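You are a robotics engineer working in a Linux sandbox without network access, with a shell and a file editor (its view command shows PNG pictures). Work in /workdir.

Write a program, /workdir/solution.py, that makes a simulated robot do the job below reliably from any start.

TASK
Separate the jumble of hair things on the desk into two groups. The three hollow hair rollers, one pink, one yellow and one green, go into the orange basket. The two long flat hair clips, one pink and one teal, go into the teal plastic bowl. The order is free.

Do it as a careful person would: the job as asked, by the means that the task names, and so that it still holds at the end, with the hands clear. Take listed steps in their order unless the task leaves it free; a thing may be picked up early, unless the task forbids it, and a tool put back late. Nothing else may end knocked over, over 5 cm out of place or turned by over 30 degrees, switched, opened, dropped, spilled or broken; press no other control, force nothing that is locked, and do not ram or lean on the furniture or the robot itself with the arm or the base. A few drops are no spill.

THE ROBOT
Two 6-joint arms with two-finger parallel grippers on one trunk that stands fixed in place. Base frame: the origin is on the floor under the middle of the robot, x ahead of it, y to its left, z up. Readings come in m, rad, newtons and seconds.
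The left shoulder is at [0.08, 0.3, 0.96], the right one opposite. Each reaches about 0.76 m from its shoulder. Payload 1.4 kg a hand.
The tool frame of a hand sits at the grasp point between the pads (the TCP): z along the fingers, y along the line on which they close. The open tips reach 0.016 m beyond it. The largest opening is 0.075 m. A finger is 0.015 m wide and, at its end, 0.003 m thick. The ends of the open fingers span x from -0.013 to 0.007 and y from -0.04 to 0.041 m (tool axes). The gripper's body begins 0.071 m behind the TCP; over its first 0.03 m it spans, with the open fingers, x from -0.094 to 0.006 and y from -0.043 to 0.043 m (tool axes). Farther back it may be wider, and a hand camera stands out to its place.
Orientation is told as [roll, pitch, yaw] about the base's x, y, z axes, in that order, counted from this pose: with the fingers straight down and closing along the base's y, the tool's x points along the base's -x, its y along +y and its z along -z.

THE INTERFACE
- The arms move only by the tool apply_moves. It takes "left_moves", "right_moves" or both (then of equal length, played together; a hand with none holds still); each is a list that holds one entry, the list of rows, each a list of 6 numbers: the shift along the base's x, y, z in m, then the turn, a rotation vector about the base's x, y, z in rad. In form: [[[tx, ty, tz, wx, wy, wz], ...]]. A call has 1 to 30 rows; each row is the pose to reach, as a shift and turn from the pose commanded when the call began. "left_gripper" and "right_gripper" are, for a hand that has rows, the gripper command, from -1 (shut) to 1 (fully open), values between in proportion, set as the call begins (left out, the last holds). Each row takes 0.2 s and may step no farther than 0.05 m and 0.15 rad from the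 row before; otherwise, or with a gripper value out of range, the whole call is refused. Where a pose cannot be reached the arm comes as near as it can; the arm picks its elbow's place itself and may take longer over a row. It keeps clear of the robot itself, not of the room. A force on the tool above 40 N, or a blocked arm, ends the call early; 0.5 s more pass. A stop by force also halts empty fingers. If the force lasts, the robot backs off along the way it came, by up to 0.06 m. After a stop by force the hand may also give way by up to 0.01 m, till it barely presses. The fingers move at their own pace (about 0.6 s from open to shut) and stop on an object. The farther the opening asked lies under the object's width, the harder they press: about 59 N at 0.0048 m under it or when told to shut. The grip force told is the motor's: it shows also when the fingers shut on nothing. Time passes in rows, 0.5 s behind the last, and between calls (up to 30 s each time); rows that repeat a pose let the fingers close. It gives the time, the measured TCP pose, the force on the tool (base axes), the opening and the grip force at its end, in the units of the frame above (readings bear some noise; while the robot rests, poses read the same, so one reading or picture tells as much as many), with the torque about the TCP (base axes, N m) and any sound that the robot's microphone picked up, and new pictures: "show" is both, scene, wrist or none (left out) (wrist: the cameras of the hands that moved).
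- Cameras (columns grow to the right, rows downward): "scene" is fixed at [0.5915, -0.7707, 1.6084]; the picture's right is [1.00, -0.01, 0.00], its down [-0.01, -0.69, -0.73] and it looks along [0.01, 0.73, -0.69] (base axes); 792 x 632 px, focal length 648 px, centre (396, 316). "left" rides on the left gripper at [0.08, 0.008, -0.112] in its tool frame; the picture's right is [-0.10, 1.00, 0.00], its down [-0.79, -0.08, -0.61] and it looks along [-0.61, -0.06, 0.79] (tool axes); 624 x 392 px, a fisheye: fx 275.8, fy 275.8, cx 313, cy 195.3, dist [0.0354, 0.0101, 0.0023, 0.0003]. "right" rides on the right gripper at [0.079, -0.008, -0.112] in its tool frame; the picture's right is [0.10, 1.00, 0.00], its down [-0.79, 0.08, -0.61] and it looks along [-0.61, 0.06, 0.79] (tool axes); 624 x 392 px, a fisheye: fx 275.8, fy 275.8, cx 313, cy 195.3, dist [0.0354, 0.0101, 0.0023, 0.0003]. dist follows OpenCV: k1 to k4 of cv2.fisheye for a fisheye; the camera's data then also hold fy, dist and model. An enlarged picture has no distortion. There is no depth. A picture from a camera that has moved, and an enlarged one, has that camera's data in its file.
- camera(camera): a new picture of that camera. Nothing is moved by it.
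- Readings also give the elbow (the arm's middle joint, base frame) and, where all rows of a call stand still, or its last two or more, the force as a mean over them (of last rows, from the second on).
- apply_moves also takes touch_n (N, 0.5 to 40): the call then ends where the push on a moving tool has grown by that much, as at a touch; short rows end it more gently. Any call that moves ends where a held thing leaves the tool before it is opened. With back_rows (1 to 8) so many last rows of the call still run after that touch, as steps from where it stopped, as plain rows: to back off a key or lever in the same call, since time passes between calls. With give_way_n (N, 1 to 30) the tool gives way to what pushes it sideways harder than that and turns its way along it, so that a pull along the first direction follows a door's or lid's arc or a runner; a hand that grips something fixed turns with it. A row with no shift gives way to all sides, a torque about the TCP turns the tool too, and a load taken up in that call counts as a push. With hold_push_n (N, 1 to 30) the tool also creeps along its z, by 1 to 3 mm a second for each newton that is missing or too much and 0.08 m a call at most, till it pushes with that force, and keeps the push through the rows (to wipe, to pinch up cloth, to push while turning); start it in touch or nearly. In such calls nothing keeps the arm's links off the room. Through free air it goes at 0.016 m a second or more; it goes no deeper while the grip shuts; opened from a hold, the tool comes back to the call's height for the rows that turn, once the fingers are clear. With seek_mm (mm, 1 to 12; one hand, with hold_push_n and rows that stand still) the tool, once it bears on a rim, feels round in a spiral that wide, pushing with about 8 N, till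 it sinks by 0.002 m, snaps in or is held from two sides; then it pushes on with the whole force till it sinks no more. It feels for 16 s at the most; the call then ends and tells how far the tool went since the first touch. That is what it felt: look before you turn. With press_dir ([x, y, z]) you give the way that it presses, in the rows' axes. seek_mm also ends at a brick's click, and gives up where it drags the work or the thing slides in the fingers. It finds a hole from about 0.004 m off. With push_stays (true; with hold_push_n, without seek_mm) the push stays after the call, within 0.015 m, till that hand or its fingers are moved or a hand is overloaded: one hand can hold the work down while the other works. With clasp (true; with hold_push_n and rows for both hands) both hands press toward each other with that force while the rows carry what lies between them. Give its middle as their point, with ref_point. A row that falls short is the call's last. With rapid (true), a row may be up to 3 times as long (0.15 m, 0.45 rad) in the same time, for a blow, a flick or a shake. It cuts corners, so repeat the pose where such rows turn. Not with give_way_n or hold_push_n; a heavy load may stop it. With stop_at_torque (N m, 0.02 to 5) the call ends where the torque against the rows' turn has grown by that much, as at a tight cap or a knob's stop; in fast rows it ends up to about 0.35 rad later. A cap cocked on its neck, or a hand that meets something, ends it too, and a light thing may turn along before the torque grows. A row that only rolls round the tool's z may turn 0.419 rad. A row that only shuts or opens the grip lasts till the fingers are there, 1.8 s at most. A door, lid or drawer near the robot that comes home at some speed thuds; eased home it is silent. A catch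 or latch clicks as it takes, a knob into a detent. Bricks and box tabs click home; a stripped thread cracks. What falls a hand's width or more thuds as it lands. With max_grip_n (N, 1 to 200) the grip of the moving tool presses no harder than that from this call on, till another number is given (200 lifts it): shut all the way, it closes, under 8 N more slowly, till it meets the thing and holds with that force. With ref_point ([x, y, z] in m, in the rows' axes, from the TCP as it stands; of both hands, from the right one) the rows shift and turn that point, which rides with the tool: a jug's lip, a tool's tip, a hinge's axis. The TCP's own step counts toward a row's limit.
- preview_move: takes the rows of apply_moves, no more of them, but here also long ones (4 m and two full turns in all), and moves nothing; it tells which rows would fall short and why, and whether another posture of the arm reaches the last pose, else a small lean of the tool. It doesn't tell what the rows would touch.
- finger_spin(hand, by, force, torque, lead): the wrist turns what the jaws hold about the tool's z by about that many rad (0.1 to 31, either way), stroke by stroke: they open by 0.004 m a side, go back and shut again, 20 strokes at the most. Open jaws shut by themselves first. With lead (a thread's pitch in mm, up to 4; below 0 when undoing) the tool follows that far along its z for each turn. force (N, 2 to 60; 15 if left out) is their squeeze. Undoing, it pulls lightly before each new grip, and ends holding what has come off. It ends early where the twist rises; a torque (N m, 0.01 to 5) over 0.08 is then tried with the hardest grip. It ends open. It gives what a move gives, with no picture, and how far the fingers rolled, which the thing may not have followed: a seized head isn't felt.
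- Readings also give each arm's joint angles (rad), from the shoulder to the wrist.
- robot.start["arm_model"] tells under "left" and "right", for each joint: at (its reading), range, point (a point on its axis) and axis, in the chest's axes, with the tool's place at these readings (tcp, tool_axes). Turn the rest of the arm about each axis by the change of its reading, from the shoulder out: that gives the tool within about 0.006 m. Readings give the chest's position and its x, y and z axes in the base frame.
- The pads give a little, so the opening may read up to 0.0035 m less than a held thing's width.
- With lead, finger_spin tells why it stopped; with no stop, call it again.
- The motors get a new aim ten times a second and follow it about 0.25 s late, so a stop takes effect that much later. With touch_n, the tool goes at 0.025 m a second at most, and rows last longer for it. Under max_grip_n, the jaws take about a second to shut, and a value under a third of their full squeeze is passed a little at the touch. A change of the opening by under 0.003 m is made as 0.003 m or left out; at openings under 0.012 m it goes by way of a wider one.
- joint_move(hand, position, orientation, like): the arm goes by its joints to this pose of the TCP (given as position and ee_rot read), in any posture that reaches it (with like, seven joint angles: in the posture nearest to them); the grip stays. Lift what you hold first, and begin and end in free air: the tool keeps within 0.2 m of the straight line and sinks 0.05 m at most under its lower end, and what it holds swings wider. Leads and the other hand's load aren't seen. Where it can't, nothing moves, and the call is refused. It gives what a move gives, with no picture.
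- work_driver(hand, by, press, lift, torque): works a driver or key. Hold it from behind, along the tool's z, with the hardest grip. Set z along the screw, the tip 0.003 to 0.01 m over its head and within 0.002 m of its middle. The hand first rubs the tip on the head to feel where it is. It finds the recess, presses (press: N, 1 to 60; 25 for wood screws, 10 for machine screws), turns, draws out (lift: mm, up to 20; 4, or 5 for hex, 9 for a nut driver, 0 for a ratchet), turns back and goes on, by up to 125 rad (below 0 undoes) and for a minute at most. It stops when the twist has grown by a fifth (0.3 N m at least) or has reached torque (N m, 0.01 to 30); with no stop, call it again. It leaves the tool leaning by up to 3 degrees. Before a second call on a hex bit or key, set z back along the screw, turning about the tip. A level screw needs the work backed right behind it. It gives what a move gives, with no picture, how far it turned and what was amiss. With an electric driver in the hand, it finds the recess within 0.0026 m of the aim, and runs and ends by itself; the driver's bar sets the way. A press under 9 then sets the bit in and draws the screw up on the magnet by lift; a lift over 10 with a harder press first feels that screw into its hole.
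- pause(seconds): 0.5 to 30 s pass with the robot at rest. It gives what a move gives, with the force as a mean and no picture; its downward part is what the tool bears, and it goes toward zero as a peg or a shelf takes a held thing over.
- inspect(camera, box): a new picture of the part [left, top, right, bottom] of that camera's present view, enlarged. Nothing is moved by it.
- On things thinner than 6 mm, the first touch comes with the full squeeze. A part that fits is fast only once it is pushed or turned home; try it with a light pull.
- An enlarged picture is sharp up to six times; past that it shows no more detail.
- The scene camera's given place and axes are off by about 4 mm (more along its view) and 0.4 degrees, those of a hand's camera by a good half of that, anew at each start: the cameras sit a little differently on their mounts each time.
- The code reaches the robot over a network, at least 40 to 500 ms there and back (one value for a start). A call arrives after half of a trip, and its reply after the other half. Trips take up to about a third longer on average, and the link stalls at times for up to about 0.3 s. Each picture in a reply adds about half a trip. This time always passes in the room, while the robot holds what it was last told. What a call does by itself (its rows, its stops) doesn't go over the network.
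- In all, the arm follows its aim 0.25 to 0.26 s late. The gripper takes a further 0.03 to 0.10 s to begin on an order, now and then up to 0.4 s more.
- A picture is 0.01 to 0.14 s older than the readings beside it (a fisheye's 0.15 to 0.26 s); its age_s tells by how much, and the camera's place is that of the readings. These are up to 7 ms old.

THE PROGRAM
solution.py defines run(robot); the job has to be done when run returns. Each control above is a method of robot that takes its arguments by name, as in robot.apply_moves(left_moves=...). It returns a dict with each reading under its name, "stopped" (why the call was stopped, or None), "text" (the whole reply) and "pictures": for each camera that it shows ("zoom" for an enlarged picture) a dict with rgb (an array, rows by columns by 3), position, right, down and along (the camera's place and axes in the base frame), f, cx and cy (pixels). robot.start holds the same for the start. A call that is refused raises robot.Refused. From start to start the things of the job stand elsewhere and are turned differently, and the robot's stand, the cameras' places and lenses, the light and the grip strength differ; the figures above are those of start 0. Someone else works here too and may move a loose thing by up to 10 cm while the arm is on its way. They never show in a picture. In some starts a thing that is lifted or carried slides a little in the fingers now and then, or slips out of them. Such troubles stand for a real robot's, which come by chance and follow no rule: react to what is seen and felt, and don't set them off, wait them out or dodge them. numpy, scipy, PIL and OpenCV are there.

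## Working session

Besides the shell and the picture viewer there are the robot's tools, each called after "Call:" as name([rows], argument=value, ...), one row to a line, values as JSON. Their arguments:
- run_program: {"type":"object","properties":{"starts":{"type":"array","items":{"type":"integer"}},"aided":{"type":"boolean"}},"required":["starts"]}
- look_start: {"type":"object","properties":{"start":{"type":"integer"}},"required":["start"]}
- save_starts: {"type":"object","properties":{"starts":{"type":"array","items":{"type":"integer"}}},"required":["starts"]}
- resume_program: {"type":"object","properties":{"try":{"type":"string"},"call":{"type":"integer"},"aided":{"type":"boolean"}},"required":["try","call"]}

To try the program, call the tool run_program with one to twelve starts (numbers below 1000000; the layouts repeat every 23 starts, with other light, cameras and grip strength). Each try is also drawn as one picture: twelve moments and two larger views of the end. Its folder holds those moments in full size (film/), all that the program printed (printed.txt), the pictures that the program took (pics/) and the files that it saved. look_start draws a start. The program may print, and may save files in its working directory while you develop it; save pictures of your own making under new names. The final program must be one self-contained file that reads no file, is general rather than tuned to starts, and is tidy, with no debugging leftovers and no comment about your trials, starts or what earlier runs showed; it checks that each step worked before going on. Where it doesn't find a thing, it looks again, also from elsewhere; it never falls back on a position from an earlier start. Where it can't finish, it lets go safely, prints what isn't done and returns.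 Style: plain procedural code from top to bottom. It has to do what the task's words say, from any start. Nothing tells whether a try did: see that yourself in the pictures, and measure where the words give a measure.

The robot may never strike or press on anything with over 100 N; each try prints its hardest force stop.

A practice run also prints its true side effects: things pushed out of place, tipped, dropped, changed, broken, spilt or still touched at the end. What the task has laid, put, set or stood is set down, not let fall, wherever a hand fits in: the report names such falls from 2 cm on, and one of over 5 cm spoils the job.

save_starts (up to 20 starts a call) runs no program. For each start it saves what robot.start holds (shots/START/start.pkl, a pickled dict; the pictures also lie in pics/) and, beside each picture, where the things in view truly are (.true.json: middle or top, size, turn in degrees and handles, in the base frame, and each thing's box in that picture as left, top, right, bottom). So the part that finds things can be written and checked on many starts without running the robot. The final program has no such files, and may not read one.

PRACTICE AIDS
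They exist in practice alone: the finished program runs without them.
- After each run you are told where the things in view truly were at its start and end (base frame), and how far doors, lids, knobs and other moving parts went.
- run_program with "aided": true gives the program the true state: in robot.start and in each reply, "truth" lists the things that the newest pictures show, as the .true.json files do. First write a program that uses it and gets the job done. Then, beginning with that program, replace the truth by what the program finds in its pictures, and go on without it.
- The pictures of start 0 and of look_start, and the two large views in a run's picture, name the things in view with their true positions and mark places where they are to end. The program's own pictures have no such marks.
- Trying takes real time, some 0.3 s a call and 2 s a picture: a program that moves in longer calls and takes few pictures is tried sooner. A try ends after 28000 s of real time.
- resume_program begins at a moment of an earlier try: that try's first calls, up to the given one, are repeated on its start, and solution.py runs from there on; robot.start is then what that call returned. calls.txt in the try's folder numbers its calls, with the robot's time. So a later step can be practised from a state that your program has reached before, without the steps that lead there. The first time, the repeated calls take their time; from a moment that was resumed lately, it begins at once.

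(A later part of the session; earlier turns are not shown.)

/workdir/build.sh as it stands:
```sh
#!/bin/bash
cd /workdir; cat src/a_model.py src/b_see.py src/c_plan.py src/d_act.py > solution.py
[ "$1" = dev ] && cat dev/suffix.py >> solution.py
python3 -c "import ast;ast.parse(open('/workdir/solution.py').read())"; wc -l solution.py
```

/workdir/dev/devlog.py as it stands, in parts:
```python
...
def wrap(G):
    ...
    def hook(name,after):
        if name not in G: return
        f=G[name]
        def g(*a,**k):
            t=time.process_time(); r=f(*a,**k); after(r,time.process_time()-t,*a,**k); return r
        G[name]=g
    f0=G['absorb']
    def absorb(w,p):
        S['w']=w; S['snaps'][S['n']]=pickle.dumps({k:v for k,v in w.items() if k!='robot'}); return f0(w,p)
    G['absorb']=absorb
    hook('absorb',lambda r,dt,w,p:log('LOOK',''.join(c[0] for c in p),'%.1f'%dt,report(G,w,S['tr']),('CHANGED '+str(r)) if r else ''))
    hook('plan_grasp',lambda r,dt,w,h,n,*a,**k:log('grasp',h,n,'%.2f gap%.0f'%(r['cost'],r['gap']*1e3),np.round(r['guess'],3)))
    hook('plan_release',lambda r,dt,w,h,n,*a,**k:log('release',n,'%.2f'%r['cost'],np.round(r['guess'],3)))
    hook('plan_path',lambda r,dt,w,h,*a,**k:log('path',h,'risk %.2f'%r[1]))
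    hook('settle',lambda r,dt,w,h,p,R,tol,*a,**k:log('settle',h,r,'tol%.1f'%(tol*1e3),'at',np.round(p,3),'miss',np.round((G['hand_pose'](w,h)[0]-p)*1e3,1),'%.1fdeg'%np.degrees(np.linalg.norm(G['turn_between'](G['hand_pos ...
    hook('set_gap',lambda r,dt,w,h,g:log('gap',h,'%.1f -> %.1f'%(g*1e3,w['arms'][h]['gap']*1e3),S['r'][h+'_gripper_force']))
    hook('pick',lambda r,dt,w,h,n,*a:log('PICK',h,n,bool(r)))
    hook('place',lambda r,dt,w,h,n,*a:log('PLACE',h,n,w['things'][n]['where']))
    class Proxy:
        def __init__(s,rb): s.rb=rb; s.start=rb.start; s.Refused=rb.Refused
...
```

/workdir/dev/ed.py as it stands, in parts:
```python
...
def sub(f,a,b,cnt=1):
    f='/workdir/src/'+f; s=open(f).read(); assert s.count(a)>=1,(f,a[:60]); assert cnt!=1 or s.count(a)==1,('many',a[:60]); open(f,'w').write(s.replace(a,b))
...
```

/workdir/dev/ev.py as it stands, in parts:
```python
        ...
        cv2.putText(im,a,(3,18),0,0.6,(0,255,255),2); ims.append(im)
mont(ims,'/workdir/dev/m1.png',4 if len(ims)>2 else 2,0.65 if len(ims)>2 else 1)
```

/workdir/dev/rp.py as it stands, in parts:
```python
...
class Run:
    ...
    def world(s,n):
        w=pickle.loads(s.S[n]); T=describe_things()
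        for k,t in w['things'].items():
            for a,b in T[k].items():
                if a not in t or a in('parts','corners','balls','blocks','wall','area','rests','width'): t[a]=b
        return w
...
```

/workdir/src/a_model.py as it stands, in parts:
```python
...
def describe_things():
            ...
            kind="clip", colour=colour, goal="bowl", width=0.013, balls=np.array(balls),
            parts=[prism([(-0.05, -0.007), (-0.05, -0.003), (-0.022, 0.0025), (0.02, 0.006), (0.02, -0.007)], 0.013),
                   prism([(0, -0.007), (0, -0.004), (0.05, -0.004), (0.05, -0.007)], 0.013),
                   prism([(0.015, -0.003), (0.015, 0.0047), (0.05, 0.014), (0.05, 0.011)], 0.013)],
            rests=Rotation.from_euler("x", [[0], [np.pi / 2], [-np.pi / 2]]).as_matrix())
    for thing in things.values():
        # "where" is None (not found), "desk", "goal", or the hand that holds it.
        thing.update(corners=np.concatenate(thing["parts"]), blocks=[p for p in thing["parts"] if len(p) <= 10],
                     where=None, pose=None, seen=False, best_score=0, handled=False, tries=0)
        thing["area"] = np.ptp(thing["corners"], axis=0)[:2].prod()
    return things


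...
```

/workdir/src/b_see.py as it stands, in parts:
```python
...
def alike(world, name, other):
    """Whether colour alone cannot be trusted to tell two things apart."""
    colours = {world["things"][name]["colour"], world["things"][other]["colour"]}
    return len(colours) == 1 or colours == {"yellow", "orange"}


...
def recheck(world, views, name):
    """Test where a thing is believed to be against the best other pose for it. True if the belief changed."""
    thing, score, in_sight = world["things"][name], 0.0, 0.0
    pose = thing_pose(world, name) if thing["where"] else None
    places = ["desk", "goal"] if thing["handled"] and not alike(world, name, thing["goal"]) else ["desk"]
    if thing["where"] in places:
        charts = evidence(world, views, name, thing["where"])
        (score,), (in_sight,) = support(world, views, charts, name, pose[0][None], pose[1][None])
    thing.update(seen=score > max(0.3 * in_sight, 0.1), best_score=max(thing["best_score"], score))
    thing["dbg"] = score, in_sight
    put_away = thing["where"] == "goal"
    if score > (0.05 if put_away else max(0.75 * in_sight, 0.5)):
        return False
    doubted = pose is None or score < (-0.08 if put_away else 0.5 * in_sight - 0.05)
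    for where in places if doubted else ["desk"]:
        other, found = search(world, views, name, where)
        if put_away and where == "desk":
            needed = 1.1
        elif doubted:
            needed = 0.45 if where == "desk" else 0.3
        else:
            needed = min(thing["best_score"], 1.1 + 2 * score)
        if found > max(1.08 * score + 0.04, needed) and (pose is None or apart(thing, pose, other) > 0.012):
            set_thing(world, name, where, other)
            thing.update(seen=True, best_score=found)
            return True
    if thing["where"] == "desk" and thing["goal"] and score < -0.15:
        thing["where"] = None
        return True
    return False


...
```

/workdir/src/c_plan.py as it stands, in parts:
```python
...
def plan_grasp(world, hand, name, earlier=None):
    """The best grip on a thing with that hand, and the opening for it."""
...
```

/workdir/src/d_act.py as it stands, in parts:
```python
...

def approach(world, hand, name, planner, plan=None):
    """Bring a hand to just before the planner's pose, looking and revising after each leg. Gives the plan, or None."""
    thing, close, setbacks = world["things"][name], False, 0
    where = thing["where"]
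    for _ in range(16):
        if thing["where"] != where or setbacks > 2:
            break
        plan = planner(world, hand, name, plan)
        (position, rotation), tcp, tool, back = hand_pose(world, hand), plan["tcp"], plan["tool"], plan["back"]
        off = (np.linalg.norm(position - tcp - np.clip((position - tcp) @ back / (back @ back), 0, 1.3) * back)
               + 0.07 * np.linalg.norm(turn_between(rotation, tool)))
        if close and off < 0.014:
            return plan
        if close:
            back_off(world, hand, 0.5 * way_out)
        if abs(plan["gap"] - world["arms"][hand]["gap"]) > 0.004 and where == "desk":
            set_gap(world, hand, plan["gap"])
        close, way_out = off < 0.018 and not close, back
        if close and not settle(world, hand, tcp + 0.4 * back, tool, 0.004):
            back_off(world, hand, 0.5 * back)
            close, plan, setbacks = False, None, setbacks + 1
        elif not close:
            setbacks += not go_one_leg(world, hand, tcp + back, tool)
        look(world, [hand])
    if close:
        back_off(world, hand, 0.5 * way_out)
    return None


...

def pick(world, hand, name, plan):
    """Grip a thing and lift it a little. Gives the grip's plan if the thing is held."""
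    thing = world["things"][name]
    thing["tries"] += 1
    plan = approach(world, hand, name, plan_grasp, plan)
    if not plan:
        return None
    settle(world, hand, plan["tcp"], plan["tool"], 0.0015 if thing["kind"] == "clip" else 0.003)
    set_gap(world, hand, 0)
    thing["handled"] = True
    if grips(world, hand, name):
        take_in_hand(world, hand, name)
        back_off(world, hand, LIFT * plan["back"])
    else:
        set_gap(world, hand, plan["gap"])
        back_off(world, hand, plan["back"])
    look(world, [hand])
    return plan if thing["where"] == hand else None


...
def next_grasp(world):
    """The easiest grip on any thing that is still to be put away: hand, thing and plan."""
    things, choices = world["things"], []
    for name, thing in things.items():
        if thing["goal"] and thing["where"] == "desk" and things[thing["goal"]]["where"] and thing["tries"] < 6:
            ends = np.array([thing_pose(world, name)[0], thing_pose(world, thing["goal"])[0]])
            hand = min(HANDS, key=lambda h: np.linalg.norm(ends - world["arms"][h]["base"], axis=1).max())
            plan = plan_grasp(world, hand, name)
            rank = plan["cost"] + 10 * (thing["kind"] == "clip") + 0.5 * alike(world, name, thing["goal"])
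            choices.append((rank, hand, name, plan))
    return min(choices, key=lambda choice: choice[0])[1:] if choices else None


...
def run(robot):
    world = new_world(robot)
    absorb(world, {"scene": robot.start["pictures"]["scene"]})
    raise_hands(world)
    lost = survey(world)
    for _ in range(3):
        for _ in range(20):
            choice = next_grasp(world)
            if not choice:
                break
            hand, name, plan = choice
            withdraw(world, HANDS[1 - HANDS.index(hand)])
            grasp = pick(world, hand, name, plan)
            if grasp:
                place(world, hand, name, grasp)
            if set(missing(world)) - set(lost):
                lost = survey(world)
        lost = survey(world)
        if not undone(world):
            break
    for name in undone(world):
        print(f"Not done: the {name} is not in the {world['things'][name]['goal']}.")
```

View /workdir/runs/008_start6/film.png

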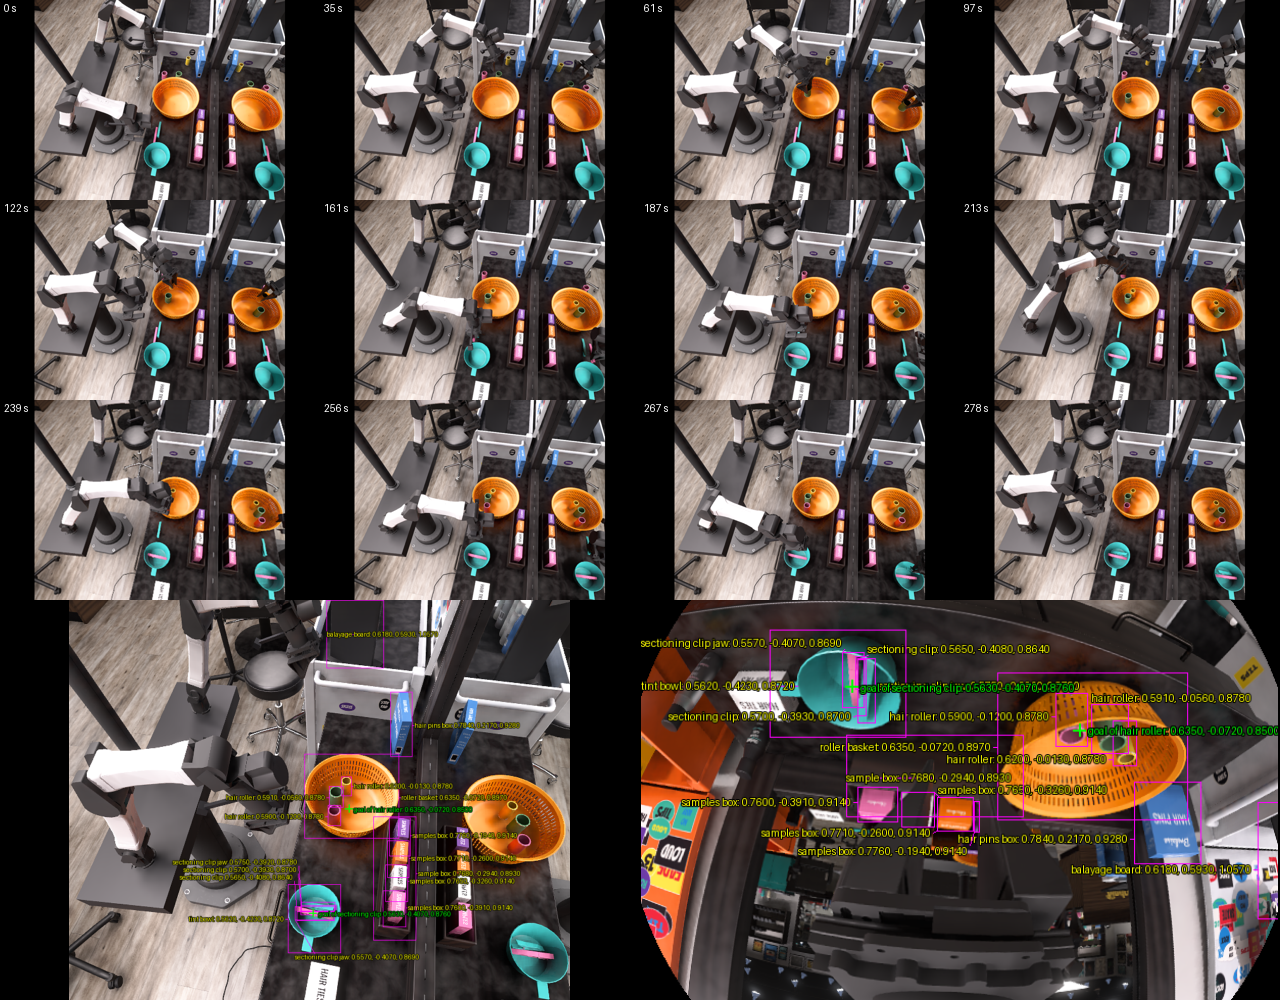

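```bash
cd /workdir && grep -n "CHANGED" runs/008_*/log.txt | cut -c1-330; grep -v "LOOK" runs/008_start6/log.txt | cut -c1-170 | sed -n 1,140p
```

```text
runs/008_start2/log.txt:1:#0 0s LOOK s 1.3 BA:7,-11,0[0.0/0.0] BO:6,-12,0/228[0.0/0.0] PB:4,-9,0/0[0.0/0.0] pr:101,-595,0[0.0/0.0] gr:NONE yr:5,-13,0[0.0/0.0] pc:4,-27,0/178[0.0/0.0] tc:NONE CHANGED ['basket', 'bowl', 'pin box', 'pink roller', 'yellow roller', 'pink clip']
runs/008_start2/log.txt:2:#2 7s LOOK srl 6.0 BA:7,-8,0[2.3/2.5] BO:6,-4,0/0[1.0/1.8] PB:7,-12,-1/-0[12.8/14.7] pr:7,-11,1[-0.4/2.6] gr:7,-10,0[0.0/0.0] yr:8,-11,0[2.1/2.6] pc:7,-5,0/0[1.6/3.5] tc:8,-5,0/-1[0.0/0.0] CHANGED ['bowl', 'pink roller', 'green roller', 'pink clip', 'teal clip']
runs/008_start4/log.txt:1:#0 0s LOOK s 1.6 BA:2,0,0[0.0/0.0] BO:-2,2,0/-0[0.0/0.0] PB:?[0.0/0.0] pr:3,0,0[0.0/0.0] gr:2,-2,0[0.0/0.0] yr:2,1,0[0.0/0.0] pc:-2,3,0/-0[0.0/0.0] tc:-1,1,0/-1[0.0/0.0] CHANGED ['basket', 'bowl', 'pin box', 'pink roller', 'green roller', 'yellow roller', 'pink clip', 'teal clip']
runs/008_start4/log.txt:142:#101 184s LOOK sr 1.5 BA:1,2,-1[0.9/1.0] BO:-3,4,0/-0[1.6/1.8] PB:4,-1,-2/-3[3.2/4.8] pr@G:5,0,-1[0.5/0.9] gr@G:6,0,-1[0.3/0.5] yr@G:6,-2,-1[0.0/0.0] pc@H:-2,1,2/-1/t15(18) tc:2,5,0/-1[0.6/1.6] CHANGED ['teal clip']
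runs/008_start5/log.txt:1:#0 0s LOOK s 1.8 BA:-1,2,0[0.0/0.0] BO:-2,-1,0/0[0.0/0.0] PB:-4,0,0/-1[0.0/0.0] pr:286,-422,0[0.0/0.0] gr:-3,9,0[0.0/0.0] yr:-3,1,0[0.0/0.0] pc:-2,1,0/-0[0.0/0.0] tc:-1,0,0/-0[0.0/0.0] CHANGED ['basket', 'bowl', 'pin box', 'pink roller', 'green roller', 'yellow roller', 'pink clip', 'teal clip']
runs/008_start5/log.txt:2:#2 7s LOOK srl 5.1 BA:0,0,0[2.1/2.2] BO:0,1,0/0[1.6/2.2] PB:-3,0,-1/-1[14.4/16.9] pr:-1,1,0[0.2/1.8] gr:-2,2,0[3.0/3.7] yr:-2,1,-1[2.0/2.8] pc:0,1,0/1[2.7/3.2] tc:1,0,1/0[1.7/2.3] CHANGED ['pink roller']
runs/008_start6/log.txt:1:#0 0s LOOK s 1.5 BA:3,4,0[0.0/0.0] BO:3,5,0/1[0.0/0.0] PB:?[0.0/0.0] pr:225,-476,-13/t90(0)[0.0/0.0] gr:NONE yr:-3,7,0[0.0/0.0] pc:2,5,0/181[0.0/0.0] tc:1,4,0/1[0.0/0.0] CHANGED ['basket', 'bowl', 'pin box', 'pink roller', 'yellow roller', 'pink clip', 'teal clip']
runs/008_start6/log.txt:2:#2 6s LOOK srl 7.7 BA:4,2,-1[2.1/2.3] BO:6,5,0/1[1.5/2.1] PB:-1,3,0/-0[13.6/15.8] pr:0,0,1[0.7/1.6] gr:2,1,0[0.0/0.0] yr:-2,4,0[2.2/3.6] pc:6,4,0/1[2.3/3.6] tc:5,3,1/1[2.4/3.6] CHANGED ['pink roller', 'green roller', 'pink clip']
#3 15s grasp right pink roller 0.11 gap66 [ 0.398 -0.005  0.871  0.583  0.017  0.001]
#3 15s grasp left green roller 0.09 gap70 [-0.721 -0.011  0.804  0.557  0.018  0.   ]
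#3 15s grasp left yellow roller 0.06 gap60 [-0.03   0.001  0.861  0.617  0.017  0.001]
#3 15s grasp right pink clip 0.69 gap33 [ 0.231 -0.076 -0.026  0.456  0.03   0.   ]
#3 15s grasp right teal clip 2.11 gap33 [-1.451  0.145  0.193  0.359 -0.02   0.   ]
#3 15s grasp left green roller 0.09 gap70 [-0.721 -0.011  0.804  0.557  0.018  0.   ]
#4 27s gap left 70.0 -> 69.1 0.1
#4 27s path left risk 0.00
#6 30s grasp left green roller 0.10 gap70 [-0.723 -0.011  0.804  0.557  0.018  0.   ]
#6 30s path left risk 0.00
#8 35s grasp left green roller 0.11 gap70 [-0.726 -0.011  0.804  0.557  0.018  0.   ]
#10 38s settle left True tol4.0 at [0.645 0.134 0.913] miss [ 0.  -0.2 -4.1] 0.5deg F [-9.7, 2.5, -1.6]
#11 39s grasp left green roller 0.11 gap70 [-0.726 -0.011  0.805  0.557  0.018  0.   ]
#12 42s settle left True tol3.0 at [0.652 0.127 0.891] miss [-0.4  0.4  2.9] 0.4deg F [4.0, -0.2, 1.5]
#13 44s gap left 0.0 -> 38.7 15.7
#15 47s PICK left green roller True
#15 47s release green roller 0.50 [-0.489 -0.018  0.819  0.514 -0.039  0.018  0.008]
#15 47s path left risk 0.00
#17 52s release green roller 0.62 [-0.491 -0.019  0.827  0.514 -0.039  0.018  0.008]
#17 52s path left risk 0.00
#19 56s release green roller 0.69 [-0.5   -0.022  0.834  0.515 -0.04   0.018  0.008]
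#19 56s path left risk 0.00
#21 61s release green roller 0.68 [-0.498 -0.022  0.834  0.515 -0.04   0.019  0.008]
#22 64s settle left True tol4.0 at [ 0.595 -0.046  0.918] miss [-2.2  2.3 -0.4] 0.6deg F [-7.1, 5.5, -1.4]
#23 64s release green roller 0.66 [-0.497 -0.02   0.834  0.516 -0.041  0.019  0.008]
#24 67s settle left True tol3.0 at [ 0.602 -0.05   0.9  ] miss [-0.1  0.2  0.4] 0.5deg F [-10.7, 7.0, -1.1]
#25 70s gap left 52.0 -> 51.5 0.2
#26 71s PLACE left green roller goal
#26 71s grasp right pink roller 16.92 gap52 [-0.133 -0.3    1.3    0.459  0.014 -0.008]
#26 71s grasp left yellow roller 0.06 gap60 [-0.025  0.     0.862  0.572  0.017  0.001]
#26 71s grasp right pink clip 0.70 gap33 [ 0.557 -0.085 -0.01   0.469  0.03   0.   ]
#26 71s grasp right teal clip 2.12 gap27 [-2.67   0.152  0.202  0.442 -0.02   0.   ]
#26 71s grasp left yellow roller 0.06 gap60 [-0.025  0.     0.862  0.572  0.017  0.001]
#27 79s gap left 60.0 -> 59.5 0.0
#27 79s path left risk 0.00
#29 82s grasp left yellow roller 0.07 gap60 [-0.024 -0.     0.865  0.572  0.017  0.001]
#29 82s path left risk 0.00
#31 87s grasp left yellow roller 0.07 gap60 [-0.022  0.     0.867  0.572  0.017  0.001]
#31 87s path left risk 0.00
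#33 90s grasp left yellow roller 0.07 gap60 [-0.021  0.     0.867  0.572  0.017  0.001]
#33 90s path left risk 0.00
#35 94s grasp left yellow roller 0.09 gap60 [-0.019 -0.     0.872  0.572  0.017  0.001]
#36 96s settle left True tol4.0 at [0.701 0.282 0.911] miss [-0.7  1.   1.4] 0.6deg F [2.4, 0.4, 0.9]
#37 97s grasp left yellow roller 0.15 gap60 [-0.016 -0.     0.883  0.572  0.017  0.001]
#38 100s settle left True tol3.0 at [0.712 0.283 0.889] miss [-0.7  0.  -2.3] 0.3deg F [-12.4, 0.3, -0.6]
#39 103s gap left 0.0 -> 27.3 17.5
#41 106s PICK left yellow roller True
#41 106s release yellow roller 1.15 [-0.629  0.11   0.904  0.523 -0.008  0.049  0.023]
#41 106s path left risk 0.00
#43 110s release yellow roller 1.22 [-0.675  0.102  0.912  0.524 -0.009  0.05   0.023]
#43 110s path left risk 0.00
#45 114s release yellow roller 1.20 [-0.67   0.095  0.914  0.523 -0.009  0.05   0.023]
#45 114s path left risk 0.00
#47 118s release yellow roller 1.20 [-0.66   0.093  0.914  0.524 -0.009  0.05   0.023]
#47 118s path left risk 0.00
#49 122s release yellow roller 1.21 [-0.66   0.086  0.91   0.524 -0.008  0.049  0.023]
#50 124s settle left True tol4.0 at [ 0.627 -0.018  0.93 ] miss [-2.2 -0.5 -1.2] 0.6deg F [-2.2, 0.0, -0.1]
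#51 125s release yellow roller 1.20 [-0.659  0.084  0.908  0.524 -0.008  0.049  0.023]
#52 128s settle left True tol3.0 at [ 0.634 -0.023  0.912] miss [-0.5 -0.5 -1. ] 0.3deg F [-8.8, 5.2, -0.5]
#53 129s   truth moved yellow roller [  1.   2. -22.]
#53 129s gap left 42.0 -> 42.5 0.1
#54 131s PLACE left yellow roller goal
#54 131s grasp right pink roller 29.04 gap66 [-0.435  0.298  1.3    0.269  0.    -0.008]
#54 131s grasp right pink clip 0.69 gap33 [ 0.625 -0.078  0.017  0.466  0.029  0.   ]
#54 131s grasp right teal clip 2.12 gap33 [-0.349  0.131  0.077  0.327 -0.027  0.   ]
#54 131s path left risk 0.00
#55 140s grasp right pink clip 0.69 gap33 [ 0.625 -0.078  0.017  0.466  0.029  0.   ]
#56 143s gap right 33.0 -> 33.2 0.2
#56 143s path right risk 0.00
#58 147s grasp right pink clip 0.68 gap33 [ 0.625 -0.077  0.017  0.466  0.03   0.   ]
#58 147s path right risk 0.00
#60 151s grasp right pink clip 0.64 gap33 [ 0.625 -0.078  0.019  0.466  0.029  0.   ]
#61 153s settle right True tol4.0 at [ 0.543 -0.312  0.885] miss [ 1.3 -0.4  0.7] 0.1deg F [2.1, -0.1, 1.6]
#62 154s grasp right pink clip 0.63 gap33 [ 0.624 -0.078  0.021  0.466  0.029  0.   ]
#63 155s settle right True tol1.5 at [ 0.544 -0.312  0.861] miss [ 1.5 -0.3  0.4] 0.4deg F [0.9, 0.5, 1.4]
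#64 158s gap right 0.0 -> 11.5 17.5
#66 161s PICK right pink clip True
#66 161s release pink clip 0.91 [-0.124  0.036  0.232  0.621  0.002  0.     0.004]
#66 161s path right risk 0.00
#68 165s release pink clip 0.91 [-0.123  0.034  0.227  0.621  0.002  0.     0.004]
#68 165s path right risk 0.00
#70 169s release pink clip 0.90 [-0.12   0.031  0.226  0.621  0.002  0.     0.004]
#70 169s path right risk 0.00
#72 173s release pink clip 0.90 [-0.121  0.029  0.223  0.621  0.001  0.     0.004]
#73 175s settle right True tol4.0 at [ 0.535 -0.396  0.892] miss [ 0.9 -1.2  1. ] 0.3deg F [0.3, 0.5, 1.2]
#74 176s release pink clip 0.90 [-0.121  0.028  0.222  0.621  0.001  0.     0.004]
#75 177s settle right True tol3.0 at [ 0.536 -0.397  0.872] miss [ 0.6 -1.7  0.5] 0.4deg F [4.0, -0.4, 2.0]
#76 178s gap right 25.0 -> 25.4 0.0
#77 180s PLACE right pink clip goal
#77 180s grasp right pink roller 0.11 gap66 [ 0.381 -0.006  0.866  0.585  0.017  0.001]
#77 180s grasp right teal clip 0.31 gap33 [-1.251  0.094  0.034  0.549  0.009  0.   ]
#77 180s grasp right pink roller 0.11 gap66 [ 0.381 -0.006  0.866  0.585  0.017  0.001]
#78 184s gap right 66.0 -> 65.4 0.0
#78 184s path right risk 0.00
#80 187s grasp right pink roller 0.11 gap66 [ 0.382 -0.006  0.867  0.585  0.017  0.001]
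#80 187s path right risk 0.00
#82 191s grasp right pink roller 0.10 gap66 [ 0.386 -0.006  0.867  0.585  0.017  0.001]
#82 191s path right risk 0.00
#84 194s grasp right pink roller 0.10 gap66 [ 0.39  -0.006  0.866  0.585  0.017  0.001]
#84 194s path right risk 0.00
#86 198s grasp right pink roller 0.10 gap66 [ 0.395 -0.006  0.867  0.585  0.017  0.001]
#86 198s path right risk 0.00
#88 202s grasp right pink roller 0.10 gap66 [ 0.397 -0.006  0.868  0.585  0.017  0.001]
#89 204s settle right True tol4.0 at [0.549 0.119 0.912] miss [-1.9  0.7 -1.7] 0.6deg F [1.4, 2.0, -0.3]
#90 205s grasp right pink roller 0.10 gap66 [ 0.401 -0.005  0.869  0.585  0.017  0.001]
#92 207s settle right True tol3.0 at [0.556 0.123 0.89 ] miss [2.4 0.9 0.7] 0.7deg F [1.0, 0.6, 1.7]
#93 210s gap right 0.0 -> 35.3 17.0
#95 213s PICK right pink roller True
#95 213s release pink roller 0.44 [ 0.737 -0.034  0.714  0.539 -0.036 -0.036  0.004]
#95 213s path right risk 0.00
#97 217s release pink roller 0.43 [ 0.736 -0.033  0.713  0.539 -0.036 -0.036  0.004]
#97 217s path right risk 0.00
#99 220s release pink roller 0.43 [ 0.732 -0.033  0.714  0.539 -0.036 -0.036  0.004]
#99 220s path right risk 0.00
#101 223s release pink roller 0.44 [ 0.733 -0.033  0.714  0.539 -0.036 -0.036  0.004]
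#102 226s settle right True tol4.0 at [ 0.601 -0.107  0.916] miss [-1.1 -0.7 -0.5] 0.7deg F [3.6, 1.4, 1.3]
#103 226s release pink roller 0.44 [ 0.733 -0.032  0.714  0.539 -0.036 -0.036  0.004]
#106 230s settle right True tol3.0 at [ 0.606 -0.103  0.897] miss [ 0.8 -0.8 -3.7] 0.2deg F [1.1, -1.5, 0.3]
#107 231s   truth moved pink roller [-6. -5. -3.]
#107 231s gap right 48.0 -> 48.0 0.1
#108 233s PLACE right pink roller goal
#108 233s grasp right teal clip 0.30 gap33 [-1.052  0.086  0.031  0.425  0.009  0.   ]
#108 233s grasp right teal clip 0.30 gap33 [-1.052  0.086  0.031  0.425  0.009  0.   ]
#109 236s gap right 33.0 -> 33.2 0.0
#109 236s path right risk 0.00
#111 240s grasp right teal clip 0.32 gap33 [-1.053  0.088  0.032  0.424  0.009  0.   ]
#111 240s path right risk 0.00
#113 245s grasp right teal clip 0.31 gap33 [-1.056  0.088  0.03   0.424  0.009  0.   ]
#115 248s settle right True tol4.0 at [ 0.56  -0.251  0.885] miss [ 0.6 -1.  -1.4] 0.4deg F [-11.4, -0.1, -0.4]
#116 249s grasp right teal clip 0.30 gap33 [-1.056  0.088  0.03   0.424  0.009  0.   ]
#118 251s settle right True tol1.5 at [ 0.56  -0.251  0.861] miss [ 0.5 -0.4 -1.5] 0.2deg F [2.2, 0.1, 0.8]
#119 253s gap right 0.0 -> 12.1 16.5
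#121 256s PICK right teal clip True
#121 256s release teal clip 1.41 [-0.078  0.003  0.565  0.933  0.008  0.023  0.004]
#121 256s path right risk 0.00
#123 260s release teal clip 1.41 [-0.076  0.006  0.566  0.932  0.008  0.023  0.004]
#123 260s path right risk 0.00
#125 264s release teal clip 1.43 [-0.077  0.005  0.566  0.933  0.008  0.023  0.004]
#125 264s path right risk 0.00
#127 267s release teal clip 1.42 [-0.077  0.005  0.567  0.933  0.008  0.023  0.004]
```

```bash
cd /workdir && cat dev/ed.py && python3 - <<'E'
import sys; sys.path.insert(0,'/workdir/dev')
from ed import *
sub('b_see.py','''    thing.update(seen=score > max(0.3 * in_sight, 0.1), best_score=max(thing["best_score"], score))
    thing["dbg"] = score, in_sight
''','''    thing["best_score"] = max(thing["best_score"], score)
''')
sub('b_see.py','''            thing.update(seen=True, best_score=found)
''','''            thing["best_score"] = found
''')
sub('a_model.py','pose=None, seen=False, best_score=0','pose=None, best_score=0')
sub('d_act.py','def approach(world, hand, name, planner, plan=None):','def approach(world, hand, name, planner):')
sub('d_act.py','''    thing, close, setbacks = world["things"][name], False, 0
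''','''    thing, plan, close, setbacks = world["things"][name], None, False, 0
''')
sub('d_act.py','def pick(world, hand, name, plan):','def pick(world, hand, name):')
sub('d_act.py','approach(world, hand, name, plan_grasp, plan)','approach(world, hand, name, plan_grasp)')
sub('d_act.py','''still to be put away: hand, thing and plan."""''','''still to be put away: the hand and the thing."""''')
sub('d_act.py','''            plan = plan_grasp(world, hand, name)
            rank = plan["cost"] + 10 * (thing["kind"] == "clip") + 0.5 * alike(world, name, thing["goal"])
            choices.append((rank, hand, name, plan))
    return min(choices, key=lambda choice: choice[0])[1:] if choices else None''','''            cost = min(plan_grasp(world, hand, name)["cost"], 5) + 0.5 * alike(world, name, thing["goal"])
            choices.append((thing["kind"] == "clip", cost, hand, name))
    return min(choices)[2:] if choices else None''')
sub('d_act.py','''            hand, name, plan = choice
''','''            hand, name = choice
''')
sub('d_act.py','grasp = pick(world, hand, name, plan)','grasp = pick(world, hand, name)')
s=open('dev/devlog.py').read()
s=s.replace("    hook('plan_grasp'","""    def dbg(r,dt,w,v,c,n,p,R):
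        if len(p)==1: w['things'][n]['dbg']=(r[0][0],r[1][0])
    hook('support',dbg)
    hook('plan_grasp'""",1)
open('dev/devlog.py','w').write(s)
E
./build.sh dev
```

```text
import re
def sub(f,a,b,cnt=1):
    f='/workdir/src/'+f; s=open(f).read(); assert s.count(a)>=1,(f,a[:60]); assert cnt!=1 or s.count(a)==1,('many',a[:60]); open(f,'w').write(s.replace(a,b))
def fn(f,name,new):
    f='/workdir/src/'+f; s=open(f).read(); m=re.search(r'^def %s\(.*?(?=^def |^# ----|\Z)'%name,s,re.S|re.M); assert m,name
    open(f,'w').write(s[:m.start()]+(new.strip('\n')+'\n\n\n' if new else '')+s[m.end():])
1131 solution.py
```

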